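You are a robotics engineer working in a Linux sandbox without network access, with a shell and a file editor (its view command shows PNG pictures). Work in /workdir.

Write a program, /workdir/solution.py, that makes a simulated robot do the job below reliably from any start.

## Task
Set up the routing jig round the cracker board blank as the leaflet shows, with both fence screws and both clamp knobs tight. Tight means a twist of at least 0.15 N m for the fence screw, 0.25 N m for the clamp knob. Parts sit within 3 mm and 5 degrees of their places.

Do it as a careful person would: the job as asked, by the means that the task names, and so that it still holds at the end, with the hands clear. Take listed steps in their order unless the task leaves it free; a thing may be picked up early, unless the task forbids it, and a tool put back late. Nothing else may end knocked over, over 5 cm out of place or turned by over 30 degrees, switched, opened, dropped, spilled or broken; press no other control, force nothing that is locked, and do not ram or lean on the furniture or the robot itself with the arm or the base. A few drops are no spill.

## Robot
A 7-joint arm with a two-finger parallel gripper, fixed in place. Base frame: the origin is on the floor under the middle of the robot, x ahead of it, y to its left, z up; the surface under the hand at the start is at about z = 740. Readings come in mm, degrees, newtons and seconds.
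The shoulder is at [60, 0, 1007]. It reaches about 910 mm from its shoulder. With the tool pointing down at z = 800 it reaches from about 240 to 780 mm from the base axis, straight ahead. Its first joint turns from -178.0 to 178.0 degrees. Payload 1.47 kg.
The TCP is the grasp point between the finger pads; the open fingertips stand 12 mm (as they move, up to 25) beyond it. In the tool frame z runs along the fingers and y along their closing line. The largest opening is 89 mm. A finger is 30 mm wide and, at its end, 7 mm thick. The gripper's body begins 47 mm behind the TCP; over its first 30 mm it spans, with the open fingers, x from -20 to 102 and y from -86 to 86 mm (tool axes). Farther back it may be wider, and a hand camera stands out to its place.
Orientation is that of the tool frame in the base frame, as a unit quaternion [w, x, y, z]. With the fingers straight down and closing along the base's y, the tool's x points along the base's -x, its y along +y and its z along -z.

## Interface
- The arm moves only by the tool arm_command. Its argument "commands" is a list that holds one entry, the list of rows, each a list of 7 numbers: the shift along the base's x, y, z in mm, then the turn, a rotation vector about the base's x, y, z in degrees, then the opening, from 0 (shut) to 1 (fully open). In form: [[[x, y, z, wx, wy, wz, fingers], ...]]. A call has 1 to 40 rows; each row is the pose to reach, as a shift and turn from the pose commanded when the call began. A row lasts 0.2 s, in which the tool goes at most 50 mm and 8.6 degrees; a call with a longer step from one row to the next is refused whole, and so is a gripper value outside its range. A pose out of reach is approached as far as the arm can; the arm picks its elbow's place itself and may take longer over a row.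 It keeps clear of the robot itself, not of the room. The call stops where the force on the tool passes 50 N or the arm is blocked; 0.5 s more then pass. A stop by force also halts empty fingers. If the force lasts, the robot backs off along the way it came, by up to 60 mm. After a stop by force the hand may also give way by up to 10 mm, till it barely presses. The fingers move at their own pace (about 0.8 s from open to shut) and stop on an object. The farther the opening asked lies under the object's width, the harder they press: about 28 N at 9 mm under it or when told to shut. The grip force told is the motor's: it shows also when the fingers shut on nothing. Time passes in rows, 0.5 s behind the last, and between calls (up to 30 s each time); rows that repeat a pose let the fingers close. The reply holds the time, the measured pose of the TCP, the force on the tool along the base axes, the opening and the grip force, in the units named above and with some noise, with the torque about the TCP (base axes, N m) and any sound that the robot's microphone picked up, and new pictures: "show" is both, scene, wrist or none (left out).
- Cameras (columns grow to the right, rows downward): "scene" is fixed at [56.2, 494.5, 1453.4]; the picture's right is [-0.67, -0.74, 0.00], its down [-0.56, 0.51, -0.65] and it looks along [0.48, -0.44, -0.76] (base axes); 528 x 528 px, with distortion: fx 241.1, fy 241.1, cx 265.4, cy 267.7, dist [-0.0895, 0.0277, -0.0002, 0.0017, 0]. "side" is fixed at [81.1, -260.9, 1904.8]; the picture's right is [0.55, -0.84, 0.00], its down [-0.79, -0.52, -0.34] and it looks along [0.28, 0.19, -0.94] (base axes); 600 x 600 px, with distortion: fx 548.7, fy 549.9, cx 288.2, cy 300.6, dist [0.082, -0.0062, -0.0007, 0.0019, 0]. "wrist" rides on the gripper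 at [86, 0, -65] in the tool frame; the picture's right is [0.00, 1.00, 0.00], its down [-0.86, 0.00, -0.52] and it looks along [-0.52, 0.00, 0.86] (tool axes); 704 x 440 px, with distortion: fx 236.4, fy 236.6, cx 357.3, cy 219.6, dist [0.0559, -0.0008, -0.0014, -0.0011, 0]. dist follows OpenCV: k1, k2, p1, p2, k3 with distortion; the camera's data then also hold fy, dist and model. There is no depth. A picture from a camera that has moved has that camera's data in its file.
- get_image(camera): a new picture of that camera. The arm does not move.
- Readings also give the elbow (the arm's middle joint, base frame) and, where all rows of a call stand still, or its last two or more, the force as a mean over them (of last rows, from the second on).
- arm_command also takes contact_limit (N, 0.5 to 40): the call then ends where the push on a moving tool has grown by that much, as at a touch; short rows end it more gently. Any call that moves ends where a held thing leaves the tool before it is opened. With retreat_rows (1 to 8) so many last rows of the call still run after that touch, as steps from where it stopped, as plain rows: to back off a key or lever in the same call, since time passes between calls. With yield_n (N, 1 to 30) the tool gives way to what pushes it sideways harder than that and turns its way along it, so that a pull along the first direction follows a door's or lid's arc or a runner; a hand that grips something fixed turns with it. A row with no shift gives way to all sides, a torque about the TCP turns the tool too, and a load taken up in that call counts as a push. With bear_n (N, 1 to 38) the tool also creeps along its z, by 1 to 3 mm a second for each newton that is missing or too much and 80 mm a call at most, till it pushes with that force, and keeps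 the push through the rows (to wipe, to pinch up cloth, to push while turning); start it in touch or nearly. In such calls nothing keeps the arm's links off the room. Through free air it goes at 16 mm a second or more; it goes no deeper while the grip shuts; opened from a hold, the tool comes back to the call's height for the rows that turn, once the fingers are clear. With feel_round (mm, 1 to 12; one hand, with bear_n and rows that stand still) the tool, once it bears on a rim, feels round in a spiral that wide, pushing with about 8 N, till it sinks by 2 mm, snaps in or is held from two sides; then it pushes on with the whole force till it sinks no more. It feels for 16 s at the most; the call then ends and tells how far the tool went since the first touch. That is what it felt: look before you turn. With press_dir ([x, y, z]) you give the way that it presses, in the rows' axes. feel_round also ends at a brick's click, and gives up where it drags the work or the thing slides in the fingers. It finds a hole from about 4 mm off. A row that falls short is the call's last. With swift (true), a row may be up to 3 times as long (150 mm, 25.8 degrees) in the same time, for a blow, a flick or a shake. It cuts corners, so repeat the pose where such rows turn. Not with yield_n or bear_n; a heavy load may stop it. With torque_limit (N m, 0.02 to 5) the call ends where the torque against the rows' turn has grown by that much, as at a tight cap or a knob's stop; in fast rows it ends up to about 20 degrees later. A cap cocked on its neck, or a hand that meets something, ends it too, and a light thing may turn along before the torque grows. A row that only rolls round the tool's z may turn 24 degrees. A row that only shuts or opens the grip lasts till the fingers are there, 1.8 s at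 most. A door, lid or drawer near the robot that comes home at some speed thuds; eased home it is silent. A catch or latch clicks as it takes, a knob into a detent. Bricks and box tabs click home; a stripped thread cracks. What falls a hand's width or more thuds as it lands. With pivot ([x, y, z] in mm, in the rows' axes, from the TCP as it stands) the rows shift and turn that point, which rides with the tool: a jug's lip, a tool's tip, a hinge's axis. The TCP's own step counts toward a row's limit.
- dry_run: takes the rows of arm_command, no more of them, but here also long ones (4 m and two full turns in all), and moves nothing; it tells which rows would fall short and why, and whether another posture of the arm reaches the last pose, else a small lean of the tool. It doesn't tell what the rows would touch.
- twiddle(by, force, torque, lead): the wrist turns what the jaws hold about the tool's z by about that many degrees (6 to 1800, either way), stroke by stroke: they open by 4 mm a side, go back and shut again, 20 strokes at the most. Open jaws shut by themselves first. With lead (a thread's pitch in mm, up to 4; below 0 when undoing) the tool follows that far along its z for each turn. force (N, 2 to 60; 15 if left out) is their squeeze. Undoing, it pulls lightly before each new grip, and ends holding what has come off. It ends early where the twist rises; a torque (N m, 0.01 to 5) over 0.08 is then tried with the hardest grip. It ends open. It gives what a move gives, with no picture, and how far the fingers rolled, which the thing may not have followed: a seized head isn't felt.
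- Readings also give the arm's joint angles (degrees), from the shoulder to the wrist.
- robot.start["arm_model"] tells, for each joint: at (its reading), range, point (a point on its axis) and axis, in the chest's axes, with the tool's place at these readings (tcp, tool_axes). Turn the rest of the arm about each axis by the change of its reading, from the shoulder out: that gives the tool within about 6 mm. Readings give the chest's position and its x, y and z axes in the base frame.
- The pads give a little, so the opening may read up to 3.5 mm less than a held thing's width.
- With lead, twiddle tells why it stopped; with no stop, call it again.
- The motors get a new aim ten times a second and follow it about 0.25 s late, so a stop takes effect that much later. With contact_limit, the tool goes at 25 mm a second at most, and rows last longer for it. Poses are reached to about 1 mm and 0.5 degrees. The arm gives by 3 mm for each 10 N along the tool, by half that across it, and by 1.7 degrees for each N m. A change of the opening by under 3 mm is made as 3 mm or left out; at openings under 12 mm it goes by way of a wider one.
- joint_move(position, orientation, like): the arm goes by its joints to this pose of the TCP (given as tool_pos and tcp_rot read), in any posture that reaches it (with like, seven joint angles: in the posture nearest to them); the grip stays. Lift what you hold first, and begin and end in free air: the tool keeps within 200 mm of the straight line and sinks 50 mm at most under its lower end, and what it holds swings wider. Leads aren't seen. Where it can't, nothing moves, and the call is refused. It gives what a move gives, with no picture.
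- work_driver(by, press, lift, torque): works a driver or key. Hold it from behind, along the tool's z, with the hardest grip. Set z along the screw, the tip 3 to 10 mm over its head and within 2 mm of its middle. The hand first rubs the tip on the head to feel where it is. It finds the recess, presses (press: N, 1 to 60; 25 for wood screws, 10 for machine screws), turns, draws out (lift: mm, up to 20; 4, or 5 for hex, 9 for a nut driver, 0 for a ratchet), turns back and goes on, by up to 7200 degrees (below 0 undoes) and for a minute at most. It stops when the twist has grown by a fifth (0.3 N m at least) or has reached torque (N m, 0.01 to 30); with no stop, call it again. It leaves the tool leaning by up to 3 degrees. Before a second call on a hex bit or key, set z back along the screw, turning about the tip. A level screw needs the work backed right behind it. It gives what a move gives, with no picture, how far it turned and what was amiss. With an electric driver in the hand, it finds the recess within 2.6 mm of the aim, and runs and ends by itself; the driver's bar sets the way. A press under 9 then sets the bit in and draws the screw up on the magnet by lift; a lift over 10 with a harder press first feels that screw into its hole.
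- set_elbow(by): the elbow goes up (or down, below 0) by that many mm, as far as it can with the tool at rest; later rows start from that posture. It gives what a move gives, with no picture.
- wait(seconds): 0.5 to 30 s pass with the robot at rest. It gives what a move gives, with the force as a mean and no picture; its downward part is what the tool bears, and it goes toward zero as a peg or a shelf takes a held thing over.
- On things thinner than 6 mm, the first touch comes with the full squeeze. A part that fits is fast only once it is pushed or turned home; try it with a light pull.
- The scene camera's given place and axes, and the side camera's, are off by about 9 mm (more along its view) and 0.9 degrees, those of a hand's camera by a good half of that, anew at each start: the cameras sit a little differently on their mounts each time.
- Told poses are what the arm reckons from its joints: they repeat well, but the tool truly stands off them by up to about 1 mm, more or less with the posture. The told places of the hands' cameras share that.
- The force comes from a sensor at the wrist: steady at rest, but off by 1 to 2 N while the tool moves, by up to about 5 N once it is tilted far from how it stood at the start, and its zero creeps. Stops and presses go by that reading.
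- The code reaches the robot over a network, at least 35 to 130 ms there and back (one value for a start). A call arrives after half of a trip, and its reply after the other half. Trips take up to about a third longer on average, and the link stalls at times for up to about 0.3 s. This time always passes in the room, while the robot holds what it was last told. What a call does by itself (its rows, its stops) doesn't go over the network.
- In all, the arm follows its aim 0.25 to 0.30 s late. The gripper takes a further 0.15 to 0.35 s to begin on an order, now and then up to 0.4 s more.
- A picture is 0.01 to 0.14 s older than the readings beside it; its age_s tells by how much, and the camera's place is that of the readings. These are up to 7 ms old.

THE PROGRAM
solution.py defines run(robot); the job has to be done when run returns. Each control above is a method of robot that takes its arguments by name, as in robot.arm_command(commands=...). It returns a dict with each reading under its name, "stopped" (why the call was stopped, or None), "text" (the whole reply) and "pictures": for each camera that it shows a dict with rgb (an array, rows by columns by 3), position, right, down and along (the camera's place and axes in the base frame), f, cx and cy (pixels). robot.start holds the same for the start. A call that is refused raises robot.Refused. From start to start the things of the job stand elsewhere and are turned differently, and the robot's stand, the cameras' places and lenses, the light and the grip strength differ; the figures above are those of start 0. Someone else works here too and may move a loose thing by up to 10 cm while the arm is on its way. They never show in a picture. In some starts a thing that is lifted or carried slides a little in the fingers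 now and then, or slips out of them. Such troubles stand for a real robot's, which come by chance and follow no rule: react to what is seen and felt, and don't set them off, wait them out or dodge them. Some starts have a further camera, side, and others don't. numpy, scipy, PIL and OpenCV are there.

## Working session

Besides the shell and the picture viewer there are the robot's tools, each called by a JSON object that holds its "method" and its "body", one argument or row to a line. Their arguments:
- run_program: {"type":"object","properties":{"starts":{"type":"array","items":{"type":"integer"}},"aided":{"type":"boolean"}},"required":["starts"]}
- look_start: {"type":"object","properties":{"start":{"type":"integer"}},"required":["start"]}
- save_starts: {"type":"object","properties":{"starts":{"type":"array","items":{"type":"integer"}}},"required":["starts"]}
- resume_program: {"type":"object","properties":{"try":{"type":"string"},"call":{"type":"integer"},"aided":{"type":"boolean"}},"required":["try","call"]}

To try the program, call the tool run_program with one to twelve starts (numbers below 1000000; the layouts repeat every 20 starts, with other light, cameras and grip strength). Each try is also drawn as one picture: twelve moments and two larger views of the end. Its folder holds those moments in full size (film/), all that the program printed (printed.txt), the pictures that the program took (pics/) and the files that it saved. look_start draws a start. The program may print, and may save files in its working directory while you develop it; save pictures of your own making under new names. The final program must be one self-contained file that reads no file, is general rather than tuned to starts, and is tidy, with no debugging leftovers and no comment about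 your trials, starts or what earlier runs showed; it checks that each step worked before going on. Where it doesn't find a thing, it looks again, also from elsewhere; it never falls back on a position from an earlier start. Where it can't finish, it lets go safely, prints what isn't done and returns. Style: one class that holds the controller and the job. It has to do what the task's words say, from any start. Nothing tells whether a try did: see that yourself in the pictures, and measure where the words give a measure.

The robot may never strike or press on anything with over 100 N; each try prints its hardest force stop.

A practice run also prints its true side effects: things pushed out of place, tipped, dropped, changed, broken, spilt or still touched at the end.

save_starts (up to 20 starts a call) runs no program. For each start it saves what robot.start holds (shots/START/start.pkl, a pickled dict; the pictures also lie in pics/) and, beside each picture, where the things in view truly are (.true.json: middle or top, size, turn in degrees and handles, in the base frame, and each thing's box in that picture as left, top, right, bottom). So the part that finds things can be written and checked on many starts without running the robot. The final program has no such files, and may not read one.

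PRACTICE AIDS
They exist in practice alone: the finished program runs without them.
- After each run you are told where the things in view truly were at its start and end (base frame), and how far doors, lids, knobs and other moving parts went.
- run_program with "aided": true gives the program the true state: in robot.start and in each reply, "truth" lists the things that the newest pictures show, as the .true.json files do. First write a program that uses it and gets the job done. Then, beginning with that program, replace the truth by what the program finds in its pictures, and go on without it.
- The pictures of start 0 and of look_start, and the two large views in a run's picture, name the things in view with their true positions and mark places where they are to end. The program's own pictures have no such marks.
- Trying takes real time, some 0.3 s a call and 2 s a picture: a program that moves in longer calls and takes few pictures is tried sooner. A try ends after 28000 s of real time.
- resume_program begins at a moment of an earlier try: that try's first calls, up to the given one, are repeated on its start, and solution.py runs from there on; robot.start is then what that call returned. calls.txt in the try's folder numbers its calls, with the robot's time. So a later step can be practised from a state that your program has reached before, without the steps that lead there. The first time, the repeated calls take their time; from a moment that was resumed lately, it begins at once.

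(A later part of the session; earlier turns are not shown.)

{"method": "run_program", "body": {
  "starts": [400,401,405,407,409,411,412,416,417,418,419,414],
  "aided": true
}}

```text
start 400: the program ran to its end; ended at 2098 s after 1247 calls; force stops 0; side effects: none; picture: runs/026_start400/film.png
truly, at the start (base frame, mm): routing jig base middle [460.0, 5.0, 783.0], turned -90.0 degrees; drilled fence middle [349.0, 361.0, 759.0], turned -103.0 degrees; stop peg middle [584.0, -222.0, 754.0], turned 113.0 degrees; stop peg middle [275.0, -275.0, 763.0], turned -126.0 degrees; stop peg middle [542.0, -413.0, 763.0], turned -47.0 degrees; cracker board blank middle [473.0, 424.0, 759.0], turned -95.0 degrees; trough template middle [599.0, 414.0, 767.0], turned -95.0 degrees; heel post middle [304.0, -374.0, 772.0], turned -99.0 degrees; hold-down bar middle [450.0, -338.0, 757.0], turned 86.0 degrees; heel post middle [396.0, -307.0, 772.0], turned 55.0 degrees; hold-down bar middle [530.0, -315.0, 757.0], turned -90.0 degrees; fence screw middle [388.0, -537.0, 754.0], turned -117.0 degrees; fence screw middle [531.0, -478.0, 754.0], turned -39.0 degrees; clamp knob middle [381.0, -397.0, 762.0], turned 13.0 degrees; clamp knob middle [419.0, -479.0, 762.0], turned 23.0 degrees; leaflet middle [674.0, 26.0, 873.0], turned -88.0 degrees
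truly, at the end (base frame, mm): routing jig base middle [460.0, 5.0, 783.0], turned -90.0 degrees; drilled fence middle [503.0, 5.0, 770.0], turned -90.0 degrees; stop peg middle [445.0, 154.0, 761.0], turned 115.0 degrees; stop peg middle [405.0, 96.0, 761.0], turned -102.0 degrees; stop peg middle [404.0, -84.0, 761.0], turned -36.0 degrees; cracker board blank middle [445.0, 5.0, 770.0], turned -90.0 degrees; trough template middle [450.0, 5.0, 786.0], turned -90.0 degrees; heel post middle [445.0, -204.0, 770.0], turned -120.0 degrees; hold-down bar middle [445.0, -170.0, 800.0], turned 90.0 degrees; heel post middle [445.0, 215.0, 770.0], turned 168.0 degrees; hold-down bar middle [446.0, 181.0, 800.0], turned -90.0 degrees; fence screw middle [517.0, 50.0, 771.0], turned -117.0 degrees; fence screw middle [517.0, -40.0, 771.0], turned 86.0 degrees; clamp knob middle [445.0, 181.0, 821.0], turned 50.0 degrees; clamp knob middle [445.0, -171.0, 821.0], turned 19.0 degrees; leaflet middle [674.0, 26.0, 873.0], turned -88.0 degrees
The jig is set up, with both screws and both knobs tight.

start 401: the program ran to its end; ended at 2044 s after 1225 calls; force stops 0; side effects: none; picture: runs/026_start401/film.png
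truly, at the start (base frame, mm): routing jig base middle [460.0, 5.0, 783.0], turned -90.0 degrees; drilled fence middle [318.0, 439.0, 759.0], turned 99.0 degrees; stop peg middle [298.0, -358.0, 763.0], turned 121.0 degrees; stop peg middle [468.0, -396.0, 763.0], turned 165.0 degrees; stop peg middle [329.0, -423.0, 763.0], turned -87.0 degrees; cracker board blank middle [417.0, 414.0, 759.0], turned -88.0 degrees; trough template middle [543.0, 419.0, 767.0], turned -88.0 degrees; heel post middle [301.0, -227.0, 763.0], turned -56.0 degrees; hold-down bar middle [455.0, -315.0, 757.0], turned -90.0 degrees; heel post middle [339.0, -349.0, 772.0], turned 58.0 degrees; hold-down bar middle [530.0, -315.0, 757.0], turned -90.0 degrees; fence screw middle [410.0, -494.0, 754.0], turned -137.0 degrees; fence screw middle [422.0, -523.0, 754.0], turned -57.0 degrees; clamp knob middle [375.0, -415.0, 762.0], turned -90.0 degrees; clamp knob middle [593.0, -379.0, 762.0], turned 33.0 degrees; orange tee hex key middle [495.0, -470.0, 797.0], turned -90.0 degrees
truly, at the end (base frame, mm): routing jig base middle [460.0, 5.0, 783.0], turned -90.0 degrees; drilled fence middle [503.0, 5.0, 770.0], turned -90.0 degrees; stop peg middle [444.0, 154.0, 761.0], turned -64.0 degrees; stop peg middle [404.0, 95.0, 761.0], turned 164.0 degrees; stop peg middle [404.0, -85.0, 761.0], turned -107.0 degrees; cracker board blank middle [445.0, 5.0, 770.0], turned -90.0 degrees; trough template middle [449.0, 5.0, 786.0], turned -90.0 degrees; heel post middle [445.0, 215.0, 770.0], turned 65.0 degrees; hold-down bar middle [445.0, 181.0, 800.0], turned -90.0 degrees; heel post middle [444.0, -205.0, 770.0], turned 35.0 degrees; hold-down bar middle [444.0, -171.0, 800.0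], turned -89.0 degrees; fence screw middle [516.0, -40.0, 771.0], turned -67.0 degrees; fence screw middle [517.0, 50.0, 771.0], turned -35.0 degrees; clamp knob middle [444.0, -171.0, 821.0], turned -102.0 degrees; clamp knob middle [445.0, 181.0, 821.0], turned 50.0 degrees; leaflet middle [763.0, 84.0, 873.0], turned -83.0 degrees
The jig is set up, with both screws and both knobs tight.

start 405: the program ran to its end; ended at 2410 s after 1389 calls; force stops 0; side effects: none; picture: runs/026_start405/film.png
truly, at the start (base frame, mm): routing jig base middle [510.0, -95.0, 783.0], turned -90.0 degrees; drilled fence middle [324.0, 88.0, 755.0], turned 101.0 degrees; stop peg middle [322.0, -430.0, 763.0], turned -169.0 degrees; stop peg middle [361.0, -250.0, 754.0], turned 93.0 degrees; stop peg middle [335.0, -310.0, 754.0], turned -130.0 degrees; cracker board blank middle [437.0, 333.0, 759.0], turned -90.0 degrees; trough template middle [563.0, 333.0, 767.0], turned -90.0 degrees; heel post middle [453.0, -431.0, 772.0], turned 171.0 degrees; hold-down bar middle [505.0, -424.0, 757.0], turned -88.0 degrees; heel post middle [417.0, -452.0, 772.0], turned -88.0 degrees; hold-down bar middle [602.0, -406.0, 757.0], turned 12.0 degrees; fence screw middle [592.0, -544.0, 754.0], turned -30.0 degrees; fence screw middle [356.0, -624.0, 766.0], turned -88.0 degrees; clamp knob middle [403.0, -505.0, 762.0], turned -6.0 degrees; clamp knob middle [403.0, -596.0, 762.0], turned 21.0 degrees; first routing jig parts board middle [461.0, 333.0, 750.0], turned -90.0 degrees
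truly, at the end (base frame, mm): routing jig base middle [510.0, -94.0, 783.0], turned -90.0 degrees; drilled fence middle [554.0, -94.0, 770.0], turned -90.0 degrees; stop peg middle [454.0, -184.0, 761.0], turned -145.0 degrees; stop peg middle [495.0, 54.0, 761.0], turned -142.0 degrees; stop peg middle [454.0, -4.0, 761.0], turned -80.0 degrees; cracker board blank middle [494.0, -95.0, 770.0], turned -90.0 degrees; trough template middle [500.0, -94.0, 786.0], turned -90.0 degrees; heel post middle [495.0, 116.0, 770.0], turned -116.0 degrees; hold-down bar middle [495.0, -270.0, 800.0], turned -89.0 degrees; heel post middle [496.0, -304.0, 770.0], turned -111.0 degrees; hold-down bar middle [496.0, 82.0, 800.0], turned 91.0 degrees; fence screw middle [567.0, -49.0, 771.0], turned -31.0 degrees; fence screw middle [567.0, -139.0, 771.0], turned -48.0 degrees; clamp knob middle [495.0, 82.0, 821.0], turned -19.0 degrees; clamp knob middle [495.0, -270.0, 821.0], turned -3.0 degrees; leaflet middle [811.0, -185.0, 873.0], turned -99.0 degrees
The jig is set up, with both screws and both knobs tight.

start 407: the program ran to its end; ended at 2260 s after 1339 calls; force stops 0; side effects: none; picture: runs/026_start407/film.png
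truly, at the start (base frame, mm): routing jig base middle [510.0, -45.0, 783.0], turned -90.0 degrees; drilled fence middle [388.0, 364.0, 759.0], turned -86.0 degrees; stop peg middle [357.0, -471.0, 763.0], turned -64.0 degrees; stop peg middle [516.0, -465.0, 763.0], turned 123.0 degrees; stop peg middle [348.0, -218.0, 754.0], turned -100.0 degrees; cracker board blank middle [486.0, 370.0, 759.0], turned -86.0 degrees; trough template middle [612.0, 379.0, 767.0], turned -86.0 degrees; heel post middle [415.0, -365.0, 772.0], turned 129.0 degrees; hold-down bar middle [521.0, -367.0, 757.0], turned -90.0 degrees; heel post middle [465.0, -409.0, 772.0], turned 115.0 degrees; hold-down bar middle [596.0, -368.0, 757.0], turned -90.0 degrees; fence screw middle [452.0, -548.0, 754.0], turned -94.0 degrees; fence screw middle [462.0, -578.0, 754.0], turned 66.0 degrees; clamp knob middle [344.0, -346.0, 762.0], turned 69.0 degrees; clamp knob middle [503.0, -527.0, 762.0], turned 114.0 degrees; second routing jig parts board middle [500.0, -442.0, 764.0], turned -90.0 degrees
truly, at the end (base frame, mm): routing jig base middle [510.0, -45.0, 783.0], turned -90.0 degrees; drilled fence middle [553.0, -45.0, 770.0], turned -90.0 degrees; stop peg middle [454.0, -135.0, 761.0], turned -11.0 degrees; stop peg middle [454.0, 45.0, 761.0], turned -164.0 degrees; stop peg middle [495.0, 104.0, 761.0], turned 38.0 degrees; cracker board blank middle [495.0, -45.0, 770.0], turned -90.0 degrees; trough template middle [499.0, -45.0, 786.0], turned -90.0 degrees; heel post middle [495.0, 165.0, 770.0], turned -105.0 degrees; hold-down bar middle [495.0, 131.0, 800.0], turned -90.0 degrees; heel post middle [495.0, -255.0, 770.0], turned 80.0 degrees; hold-down bar middle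 [494.0, -221.0, 800.0], turned -89.0 degrees; fence screw middle [567.0, -90.0, 771.0], turned -28.0 degrees; fence screw middle [567.0, 0.0, 771.0], turned -161.0 degrees; clamp knob middle [495.0, 131.0, 821.0], turned 121.0 degrees; clamp knob middle [495.0, -221.0, 821.0], turned 117.0 degrees; leaflet middle [821.0, -7.0, 873.0], turned -92.0 degrees
The jig is set up, with both screws and both knobs tight.

start 409: the program ran to its end; ended at 1577 s after 852 calls; force stops 0; side effects: none; picture: runs/026_start409/film.png
truly, at the start (base frame, mm): routing jig base middle [392.0, 400.0, 783.0], turned -45.0 degrees; drilled fence middle [126.0, 407.0, 756.0], turned -52.0 degrees; stop peg middle [646.0, 88.0, 763.0], turned 14.0 degrees; stop peg middle [588.0, -9.0, 763.0], turned 134.0 degrees; stop peg middle [381.0, 162.0, 754.0], turned -142.0 degrees; cracker board blank middle [67.0, 639.0, 759.0], turned -44.0 degrees; trough template middle [156.0, 729.0, 767.0], turned -44.0 degrees; heel post middle [576.0, 141.0, 772.0], turned -141.0 degrees; hold-down bar middle [615.0, 170.0, 757.0], turned -45.0 degrees; heel post middle [549.0, 110.0, 772.0], turned 17.0 degrees; hold-down bar middle [668.0, 223.0, 757.0], turned -45.0 degrees; fence screw middle [771.0, 122.0, 754.0], turned -5.0 degrees; fence screw middle [743.0, 26.0, 754.0], turned 84.0 degrees; clamp knob middle [606.0, 50.0, 762.0], turned -45.0 degrees; clamp knob middle [689.0, -18.0, 762.0], turned -45.0 degrees; second routing jig parts board middle [654.0, 103.0, 764.0], turned -45.0 degrees
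truly, at the end (base frame, mm): routing jig base middle [392.0, 399.0, 783.0], turned -45.0 degrees; drilled fence middle [423.0, 430.0, 770.0], turned -45.0 degrees; stop peg middle [290.0, 424.0, 761.0], turned 46.0 degrees; stop peg middle [417.0, 297.0, 761.0], turned -165.0 degrees; stop peg middle [276.0, 494.0, 761.0], turned -41.0 degrees; cracker board blank middle [240.0, 360.0, 750.0], turned -45.0 degrees; trough template middle [156.0, 729.0, 767.0], turned -44.0 degrees; heel post middle [577.0, 141.0, 772.0], turned -140.0 degrees; hold-down bar middle [616.0, 170.0, 757.0], turned -45.0 degrees; heel post middle [549.0, 110.0, 772.0], turned 17.0 degrees; hold-down bar middle [669.0, 223.0, 757.0], turned -45.0 degrees; fence screw middle [401.0, 472.0, 771.0], turned -132.0 degrees; fence screw middle [464.0, 408.0, 771.0], turned 156.0 degrees; clamp knob middle [354.0, 361.0, 773.0], turned 15.0 degrees; clamp knob middle [690.0, -18.0, 762.0], turned -45.0 degrees; leaflet middle [519.0, 668.0, 873.0], turned -38.0 degrees
Stopped: the blank did not go into its place. Not done: blank, template, post, bar, knob.

start 411: the program ran to its end; ended at 2206 s after 1303 calls; force stops 0; side effects: none; picture: runs/026_start411/film.png
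truly, at the start (base frame, mm): routing jig base middle [460.0, 5.0, 783.0], turned -90.0 degrees; drilled fence middle [301.0, 431.0, 759.0], turned 93.0 degrees; stop peg middle [287.0, -180.0, 748.0], turned 154.0 degrees; stop peg middle [280.0, -292.0, 763.0], turned -64.0 degrees; stop peg middle [290.0, -369.0, 763.0], turned -2.0 degrees; cracker board blank middle [415.0, 431.0, 759.0], turned -89.0 degrees; trough template middle [541.0, 433.0, 767.0], turned -89.0 degrees; heel post middle [535.0, -271.0, 772.0], turned 113.0 degrees; hold-down bar middle [455.0, -315.0, 757.0], turned -90.0 degrees; heel post middle [389.0, -354.0, 772.0], turned 144.0 degrees; hold-down bar middle [553.0, -350.0, 757.0], turned 139.0 degrees; fence screw middle [277.0, -457.0, 754.0], turned 135.0 degrees; fence screw middle [544.0, -438.0, 754.0], turned 34.0 degrees; clamp knob middle [429.0, -414.0, 762.0], turned 166.0 degrees; clamp knob middle [419.0, -492.0, 762.0], turned 6.0 degrees
truly, at the end (base frame, mm): routing jig base middle [460.0, 5.0, 783.0], turned -90.0 degrees; drilled fence middle [503.0, 5.0, 770.0], turned -90.0 degrees; stop peg middle [444.0, 154.0, 761.0], turned 64.0 degrees; stop peg middle [404.0, 95.0, 761.0], turned 14.0 degrees; stop peg middle [404.0, -85.0, 761.0], turned 41.0 degrees; cracker board blank middle [445.0, 5.0, 770.0], turned -90.0 degrees; trough template middle [449.0, 5.0, 786.0], turned -90.0 degrees; heel post middle [445.0, 215.0, 770.0], turned -138.0 degrees; hold-down bar middle [445.0, 181.0, 800.0], turned -90.0 degrees; heel post middle [445.0, -205.0, 770.0], turned 109.0 degrees; hold-down bar middle [444.0, -170.0, 800.0], turned 90.0 degrees; fence screw middle [517.0, 50.0, 771.0], turned -14.0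 degrees; fence screw middle [517.0, -40.0, 771.0], turned 90.0 degrees; clamp knob middle [445.0, 181.0, 821.0], turned -149.0 degrees; clamp knob middle [445.0, -171.0, 821.0], turned 10.0 degrees; leaflet middle [780.0, 62.0, 873.0], turned -94.0 degrees
The jig is set up, with both screws and both knobs tight.

start 412: the program ran to its end; ended at 750 s after 365 calls; force stops 0; side effects: none; picture: runs/026_start412/film.png
truly, at the start (base frame, mm): routing jig base middle [510.0, -45.0, 783.0], turned -90.0 degrees; drilled fence middle [481.0, 388.0, 759.0], turned -95.0 degrees; stop peg middle [328.0, -256.0, 754.0], turned 73.0 degrees; stop peg middle [327.0, -214.0, 754.0], turned 165.0 degrees; stop peg middle [340.0, -408.0, 763.0], turned -62.0 degrees; cracker board blank middle [579.0, 378.0, 759.0], turned -95.0 degrees; trough template middle [705.0, 367.0, 767.0], turned -95.0 degrees; heel post middle [358.0, -302.0, 772.0], turned -48.0 degrees; hold-down bar middle [505.0, -365.0, 757.0], turned -90.0 degrees; heel post middle [590.0, -404.0, 772.0], turned -129.0 degrees; hold-down bar middle [597.0, -342.0, 757.0], turned -162.0 degrees; fence screw middle [385.0, -563.0, 754.0], turned -70.0 degrees; fence screw middle [471.0, -540.0, 754.0], turned -102.0 degrees; clamp knob middle [414.0, -477.0, 762.0], turned 112.0 degrees; clamp knob middle [428.0, -572.0, 762.0], turned -101.0 degrees; orange tee hex key middle [545.0, -520.0, 797.0], turned -90.0 degrees
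truly, at the end (base frame, mm): routing jig base middle [510.0, -45.0, 783.0], turned -90.0 degrees; drilled fence middle [553.0, -45.0, 770.0], turned -90.0 degrees; stop peg middle [328.0, -256.0, 754.0], turned 73.0 degrees; stop peg middle [327.0, -214.0, 754.0], turned 165.0 degrees; stop peg middle [340.0, -408.0, 763.0], turned -62.0 degrees; cracker board blank middle [579.0, 378.0, 759.0], turned -95.0 degrees; trough template middle [705.0, 367.0, 767.0], turned -95.0 degrees; heel post middle [358.0, -302.0, 772.0], turned -48.0 degrees; hold-down bar middle [505.0, -365.0, 757.0], turned -90.0 degrees; heel post middle [590.0, -404.0, 772.0], turned -129.0 degrees; hold-down bar middle [597.0, -342.0, 757.0], turned -162.0 degrees; fence screw middle [567.0, -90.0, 771.0], turned -23.0 degrees; fence screw middle [459.0, -46.0, 765.0], turned -16.0 degrees; clamp knob middle [414.0, -477.0, 762.0], turned 112.0 degrees; clamp knob middle [428.0, -572.0, 762.0], turned -101.0 degrees; leaflet middle [835.0, -30.0, 873.0], turned -92.0 degrees
Stopped: no loose screw was found. Not done: screw, peg, blank, template, post, bar, knob.

start 416: the program ran to its end; ended at 1989 s after 1196 calls; force stops 0; side effects: none; picture: runs/026_start416/film.png
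truly, at the start (base frame, mm): routing jig base middle [510.0, 5.0, 783.0], turned -90.0 degrees; drilled fence middle [400.0, 378.0, 759.0], turned 108.0 degrees; stop peg middle [376.0, -180.0, 754.0], turned -122.0 degrees; stop peg middle [324.0, -201.0, 754.0], turned 154.0 degrees; stop peg middle [394.0, -406.0, 763.0], turned 166.0 degrees; cracker board blank middle [512.0, 406.0, 759.0], turned -89.0 degrees; trough template middle [639.0, 409.0, 767.0], turned -89.0 degrees; heel post middle [438.0, -300.0, 772.0], turned 70.0 degrees; hold-down bar middle [503.0, -326.0, 757.0], turned -90.0 degrees; heel post middle [375.0, -224.0, 763.0], turned -138.0 degrees; hold-down bar middle [596.0, -350.0, 757.0], turned -41.0 degrees; fence screw middle [420.0, -515.0, 754.0], turned -55.0 degrees; fence screw middle [376.0, -446.0, 754.0], turned -164.0 degrees; clamp knob middle [447.0, -425.0, 762.0], turned -30.0 degrees; clamp knob middle [478.0, -523.0, 762.0], turned -122.0 degrees; orange tee hex key middle [543.0, -481.0, 797.0], turned -90.0 degrees
truly, at the end (base frame, mm): routing jig base middle [510.0, 5.0, 783.0], turned -90.0 degrees; drilled fence middle [553.0, 6.0, 770.0], turned -90.0 degrees; stop peg middle [494.0, 154.0, 761.0], turned 31.0 degrees; stop peg middle [454.0, 95.0, 761.0], turned -158.0 degrees; stop peg middle [454.0, -85.0, 761.0], turned -168.0 degrees; cracker board blank middle [494.0, 6.0, 770.0], turned -90.0 degrees; trough template middle [499.0, 5.0, 786.0], turned -90.0 degrees; heel post middle [494.0, -205.0, 770.0], turned 41.0 degrees; hold-down bar middle [494.0, 181.0, 800.0], turned -90.0 degrees; heel post middle [494.0, 215.0, 770.0], turned -22.0 degrees; hold-down bar middle [494.0, -170.0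, 800.0], turned -90.0 degrees; fence screw middle [567.0, 50.0, 771.0], turned -17.0 degrees; fence screw middle [567.0, -40.0, 771.0], turned 123.0 degrees; clamp knob middle [495.0, 181.0, 821.0], turned 7.0 degrees; clamp knob middle [495.0, -171.0, 821.0], turned -123.0 degrees; leaflet middle [848.0, 37.0, 873.0], turned -89.0 degrees
The jig is set up, with both screws and both knobs tight.

start 417: the program ran to its end; ended at 2321 s after 1295 calls; force stops 0; side effects: none; picture: runs/026_start417/film.png
truly, at the start (base frame, mm): routing jig base middle [460.0, -95.0, 783.0], turned -90.0 degrees; drilled fence middle [301.0, 324.0, 759.0], turned -91.0 degrees; stop peg middle [589.0, -388.0, 763.0], turned 23.0 degrees; stop peg middle [272.0, -259.0, 754.0], turned 51.0 degrees; stop peg middle [454.0, -500.0, 763.0], turned -112.0 degrees; cracker board blank middle [399.0, 323.0, 759.0], turned -91.0 degrees; trough template middle [526.0, 322.0, 767.0], turned -91.0 degrees; heel post middle [386.0, -396.0, 772.0], turned 57.0 degrees; hold-down bar middle [455.0, -415.0, 757.0], turned -90.0 degrees; heel post middle [332.0, -427.0, 772.0], turned -84.0 degrees; hold-down bar middle [530.0, -415.0, 757.0], turned -90.0 degrees; fence screw middle [307.0, -585.0, 754.0], turned 179.0 degrees; fence screw middle [441.0, -623.0, 754.0], turned -155.0 degrees; clamp knob middle [367.0, -499.0, 762.0], turned -12.0 degrees; clamp knob middle [332.0, -638.0, 762.0], turned 103.0 degrees; first routing jig parts board middle [423.0, 323.0, 750.0], turned -91.0 degrees
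truly, at the end (base frame, mm): routing jig base middle [460.0, -95.0, 783.0], turned -90.0 degrees; drilled fence middle [503.0, -95.0, 770.0], turned -90.0 degrees; stop peg middle [404.0, -5.0, 761.0], turned 64.0 degrees; stop peg middle [444.0, 53.0, 761.0], turned -170.0 degrees; stop peg middle [404.0, -185.0, 761.0], turned -74.0 degrees; cracker board blank middle [444.0, -95.0, 770.0], turned -90.0 degrees; trough template middle [449.0, -95.0, 786.0], turned -90.0 degrees; heel post middle [444.0, 115.0, 770.0], turned -175.0 degrees; hold-down bar middle [445.0, 81.0, 800.0], turned -90.0 degrees; heel post middle [444.0, -305.0, 770.0], turned -99.0 degrees; hold-down bar middle [444.0, -271.0, 800.0], turned -90.0 degrees; fence screw middle [517.0, -140.0, 771.0], turned 90.0 degrees; fence screw middle [517.0, -50.0, 771.0], turned 32.0 degrees; clamp knob middle [445.0, 81.0, 821.0], turned 25.0 degrees; clamp knob middle [445.0, -271.0, 821.0], turned 95.0 degrees; leaflet middle [727.0, -102.0, 873.0], turned -98.0 degrees
The jig is set up, with both screws and both knobs tight.

start 418: the program ran to its end; ended at 2675 s after 1541 calls; force stops 0; side effects: none; picture: runs/026_start418/film.png
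truly, at the start (base frame, mm): routing jig base middle [510.0, 5.0, 783.0], turned -90.0 degrees; drilled fence middle [325.0, 435.0, 759.0], turned -74.0 degrees; stop peg middle [388.0, -187.0, 754.0], turned -85.0 degrees; stop peg middle [636.0, -321.0, 763.0], turned -141.0 degrees; stop peg middle [353.0, -209.0, 754.0], turned -176.0 degrees; cracker board blank middle [461.0, 400.0, 759.0], turned -90.0 degrees; trough template middle [587.0, 400.0, 767.0], turned -90.0 degrees; heel post middle [412.0, -294.0, 772.0], turned 115.0 degrees; hold-down bar middle [521.0, -339.0, 757.0], turned -95.0 degrees; heel post middle [464.0, -367.0, 772.0], turned -63.0 degrees; hold-down bar middle [596.0, -345.0, 757.0], turned -95.0 degrees; fence screw middle [612.0, -463.0, 754.0], turned 100.0 degrees; fence screw middle [390.0, -481.0, 754.0], turned -93.0 degrees; clamp knob middle [351.0, -423.0, 762.0], turned 109.0 degrees; clamp knob middle [444.0, -523.0, 762.0], turned -27.0 degrees; second routing jig parts board middle [495.0, -412.0, 764.0], turned -95.0 degrees
truly, at the end (base frame, mm): routing jig base middle [510.0, 5.0, 783.0], turned -90.0 degrees; drilled fence middle [553.0, 5.0, 770.0], turned -90.0 degrees; stop peg middle [495.0, 153.0, 761.0], turned 1.0 degrees; stop peg middle [454.0, -85.0, 761.0], turned 69.0 degrees; stop peg middle [454.0, 95.0, 761.0], turned -132.0 degrees; cracker board blank middle [494.0, 4.0, 770.0], turned -90.0 degrees; trough template middle [500.0, 5.0, 786.0], turned -90.0 degrees; heel post middle [495.0, 215.0, 770.0], turned -148.0 degrees; hold-down bar middle [494.0, -171.0, 800.0], turned -90.0 degrees; heel post middle [495.0, -205.0, 770.0], turned -89.0 degrees; hold-down bar middle [495.0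, 180.0, 800.0], turned -90.0 degrees; fence screw middle [567.0, -40.0, 771.0], turned 52.0 degrees; fence screw middle [567.0, 50.0, 771.0], turned 14.0 degrees; clamp knob middle [495.0, 181.0, 821.0], turned 157.0 degrees; clamp knob middle [495.0, -171.0, 821.0], turned -19.0 degrees; leaflet middle [821.0, -91.0, 873.0], turned -93.0 degrees
The jig is set up, with both screws and both knobs tight.

start 419: the program ran to its end; ended at 2789 s after 1601 calls; force stops 0; side effects: none; picture: runs/026_start419/film.png
truly, at the start (base frame, mm): routing jig base middle [510.0, -145.0, 783.0], turned -90.0 degrees; drilled fence middle [366.0, 214.0, 759.0], turned -98.0 degrees; stop peg middle [387.0, -347.0, 754.0], turned -38.0 degrees; stop peg middle [417.0, -556.0, 763.0], turned 50.0 degrees; stop peg middle [360.0, -302.0, 754.0], turned -60.0 degrees; cracker board blank middle [476.0, 279.0, 759.0], turned -85.0 degrees; trough template middle [607.0, 259.0, 767.0], turned -90.0 degrees; heel post middle [417.0, -425.0, 772.0], turned -90.0 degrees; hold-down bar middle [505.0, -465.0, 757.0], turned -90.0 degrees; heel post middle [448.0, -492.0, 772.0], turned -109.0 degrees; hold-down bar middle [580.0, -465.0, 757.0], turned -90.0 degrees; fence screw middle [591.0, -614.0, 754.0], turned -67.0 degrees; fence screw middle [343.0, -582.0, 754.0], turned 77.0 degrees; clamp knob middle [324.0, -369.0, 753.0], turned -154.0 degrees; clamp knob middle [452.0, -676.0, 762.0], turned -125.0 degrees; leaflet middle [776.0, -240.0, 873.0], turned -91.0 degrees
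truly, at the end (base frame, mm): routing jig base middle [510.0, -145.0, 783.0], turned -90.0 degrees; drilled fence middle [554.0, -146.0, 770.0], turned -90.0 degrees; stop peg middle [454.0, -55.0, 761.0], turned -2.0 degrees; stop peg middle [454.0, -235.0, 761.0], turned 79.0 degrees; cracker board blank middle [495.0, -145.0, 770.0], turned -90.0 degrees; trough template middle [499.0, -145.0, 786.0], turned -90.0 degrees; heel post middle [496.0, 65.0, 770.0], turned 45.0 degrees; hold-down bar middle [495.0, 31.0, 800.0], turned -90.0 degrees; heel post middle [495.0, -355.0, 770.0], turned -52.0 degrees; hold-down bar middle [495.0, -321.0, 800.0], turned -89.0 degrees; fence screw middle [567.0, -101.0, 771.0], turned -4.0 degrees; fence screw middle [567.0, -191.0, 771.0], turned 101.0 degrees; clamp knob middle [495.0, 31.0, 821.0], turned -140.0 degrees; clamp knob middle [495.0, -321.0, 821.0], turned -144.0 degrees; leaflet middle [776.0, -240.0, 873.0], turned -91.0 degrees
The jig is set up, with both screws and both knobs tight.

start 414: the program ran to its end; ended at 2277 s after 1304 calls; force stops 0; side effects: none; picture: runs/026_start414/film.png
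truly, at the start (base frame, mm): routing jig base middle [510.0, -45.0, 783.0], turned -90.0 degrees; drilled fence middle [342.0, 251.0, 759.0], turned -93.0 degrees; stop peg middle [335.0, -201.0, 754.0], turned -174.0 degrees; stop peg middle [337.0, -311.0, 763.0], turned 87.0 degrees; stop peg middle [499.0, -475.0, 763.0], turned 157.0 degrees; cracker board blank middle [478.0, 363.0, 759.0], turned -93.0 degrees; trough template middle [604.0, 357.0, 767.0], turned -93.0 degrees; heel post middle [435.0, -374.0, 772.0], turned -16.0 degrees; hold-down bar middle [507.0, -394.0, 757.0], turned 92.0 degrees; heel post middle [456.0, -415.0, 772.0], turned 74.0 degrees; hold-down bar middle [580.0, -365.0, 757.0], turned -90.0 degrees; fence screw middle [350.0, -500.0, 766.0], turned -90.0 degrees; fence screw middle [384.0, -541.0, 754.0], turned 127.0 degrees; clamp knob middle [425.0, -465.0, 762.0], turned -90.0 degrees; clamp knob middle [441.0, -560.0, 762.0], turned 42.0 degrees
truly, at the end (base frame, mm): routing jig base middle [510.0, -45.0, 783.0], turned -90.0 degrees; drilled fence middle [553.0, -45.0, 770.0], turned -90.0 degrees; stop peg middle [495.0, 104.0, 761.0], turned -56.0 degrees; stop peg middle [454.0, 45.0, 761.0], turned 142.0 degrees; stop peg middle [454.0, -135.0, 761.0], turned -173.0 degrees; cracker board blank middle [494.0, -44.0, 770.0], turned -90.0 degrees; trough template middle [499.0, -45.0, 786.0], turned -90.0 degrees; heel post middle [494.0, 165.0, 770.0], turned 103.0 degrees; hold-down bar middle [495.0, -221.0, 800.0], turned 92.0 degrees; heel post middle [495.0, -255.0, 770.0], turned 71.0 degrees; hold-down bar middle [494.0, 131.0, 800.0], turned -90.0 degrees; fence screw middle [567.0, -90.0, 771.0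], turned -53.0 degrees; fence screw middle [567.0, 0.0, 771.0], turned -120.0 degrees; clamp knob middle [495.0, 131.0, 821.0], turned -53.0 degrees; clamp knob middle [495.0, -221.0, 821.0], turned 34.0 degrees; leaflet middle [817.0, -141.0, 873.0], turned -92.0 degrees
The jig is set up, with both screws and both knobs tight.
```

```bash
cd /workdir; ls; ls dev; for d in runs/026_*; do echo $d; tail -1 $d/ev.txt | cut -c1-400; done
```

```text
__pycache__
all_truth.txt
dev
pics
runs
shots
solution.py
start0
__pycache__
bamap.py
base.py
cal.pkl
cal1.py
cal2.py
cam.py
collect.py
collect2.py
dbg.py
ds.py
ed.py
ev.sh
fit.pkl
jig.py
jig_v1.py
jig_v2.py
jig_v3.py
jig_v4.py
jig_v5.py
jig_v6.py
jig_v7.py
kin.py
m.py
mk.sh
mock.py
o1.py
o10.py
o11.py
o12.py
o13.py
o14.py
o15.py
o16.py
o17.py
o18.py
o19.py
o2.py
o20.py
o21.py
o22.py
o23.py
o24.py
o25.py
o26.py
o27.py
o28.py
o29.py
o3.py
o30.py
o31.py
o32.py
o33.py
o34.py
o35.py
o36.py
o37.py
o38.py
o39.py
o4.py
o40.py
o41.py
o42.py
o43.py
o44.py
o45.py
o46.py
o47.py
o48.py
o49.py
o5.py
o50.py
o51.py
o52.py
o53.py
o54.py
o55.py
o56.py
o6.py
o7.py
o8.py
o9.py
off.py
p1.py
p2.py
p3.py
p4.py
run_look.py
show.py
t1.py
t2.py
t3.py
t4.py
t5.py
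t6.py
x1.py
runs/026_start400
#1247 2097s END 4247s real fe 3 sc> sc 3 T sc 4 T D D ke 3 W pe 3 pe 3 pe 3 bl 3 te 4 po 3 po 3 ba 3 ba 3 kn 3 T kn 3 T
runs/026_start401
#1225 2044s END 4246s real fe 3 sc> sc 3 T sc 3 T D D ke 3 W pe 3 pe 3 pe 3 bl 3 te 4 po 3 po 3 ba 3 ba 3 kn 3 T kn 3 T
runs/026_start405
#1389 2409s END 4887s real fe 3 noplan sc 3 T noplan noplan ke 3 W sc> ke 3 NOWALL 3 W sc 3 T D D ke 3 W pe 3 pe 3 pe 3 bl 4 te 3 po 3 po 3 ba 3 ba 3 kn 4 T kn 3 T
runs/026_start407
#1339 2260s END 4606s real fe 3 sc 3 T sc> sc 3 T D D ke 3 W pe LOST pe 3 pe LOST pe 3 pe 3 bl 3 te 3 po 3 po 3 ba 4 ba 3 kn 3 T kn 4 T
runs/026_start409
#852 1577s END 3079s real fe 3 sc> sc 3 T noplan moved notaken noplan noplan kn> sc 3 T D D ke 3 W pe 4 pe 3 pe 4 bl> noplan noplan noplan noplan noplan noplan noplan noplan noplan noplan noplan
runs/026_start411
#1303 2205s END 4459s real fe 3 notaken sc> sc 3 T sc 3 T D D ke 3 W pe> pe 3 pe 4 pe 3 bl 3 te 3 po 3 po 3 ba 3 ba 4 kn 3 T kn 6 T
runs/026_start412
#365 750s END 1680s real fe 3 sc> LOST sc 3 T
runs/026_start414
#1304 2276s END 4599s real fe 3 sc 3 T sc> sc 3 T D D ke 3 W pe 4 pe 3 pe 3 moved notaken bl 3 te 5 po 3 po 3 ba 3 ba 3 kn 3 T kn 3 T
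runs/026_start416
#1196 1988s END 4306s real fe 3 sc 3 T sc 3 T D D ke 3 W pe 3 pe 3 pe 3 bl 3 te 4 po 3 po 3 ba 3 ba 3 kn 3 T kn 4 T
runs/026_start417
#1295 2320s END 4990s real fe 3 sc> sc 3 T sc> sc 3 T D D ke 3 W pe 4 pe 4 pe 4 bl 3 te 4 po 4 po 3 ba 3 ba 3 kn 3 T kn 4 T
runs/026_start418
#1541 2675s END 4957s real fe 3 sc> sc 3 T sc 3 T D D ke NOTIN 3 W pe 3 pe 3 pe LOST noplan noplan po> pe> pe 3 bl 3 te 3 po LOST po> po 3 po 3 ba LOST ba 3 ba LOST ba 3 kn 3 T kn 3 T
runs/026_start419
#1601 2788s END 5524s real fe 4 sc 9 T noplan noplan ke 3 W sc> ke 3 W sc 3 T D D ke NOTIN ke 3 W pe 3 pe 3 pe 3 bl 3 te 5 po 3 po> po 3 ba 3 ba 3 kn 6 T kn 3 T
```

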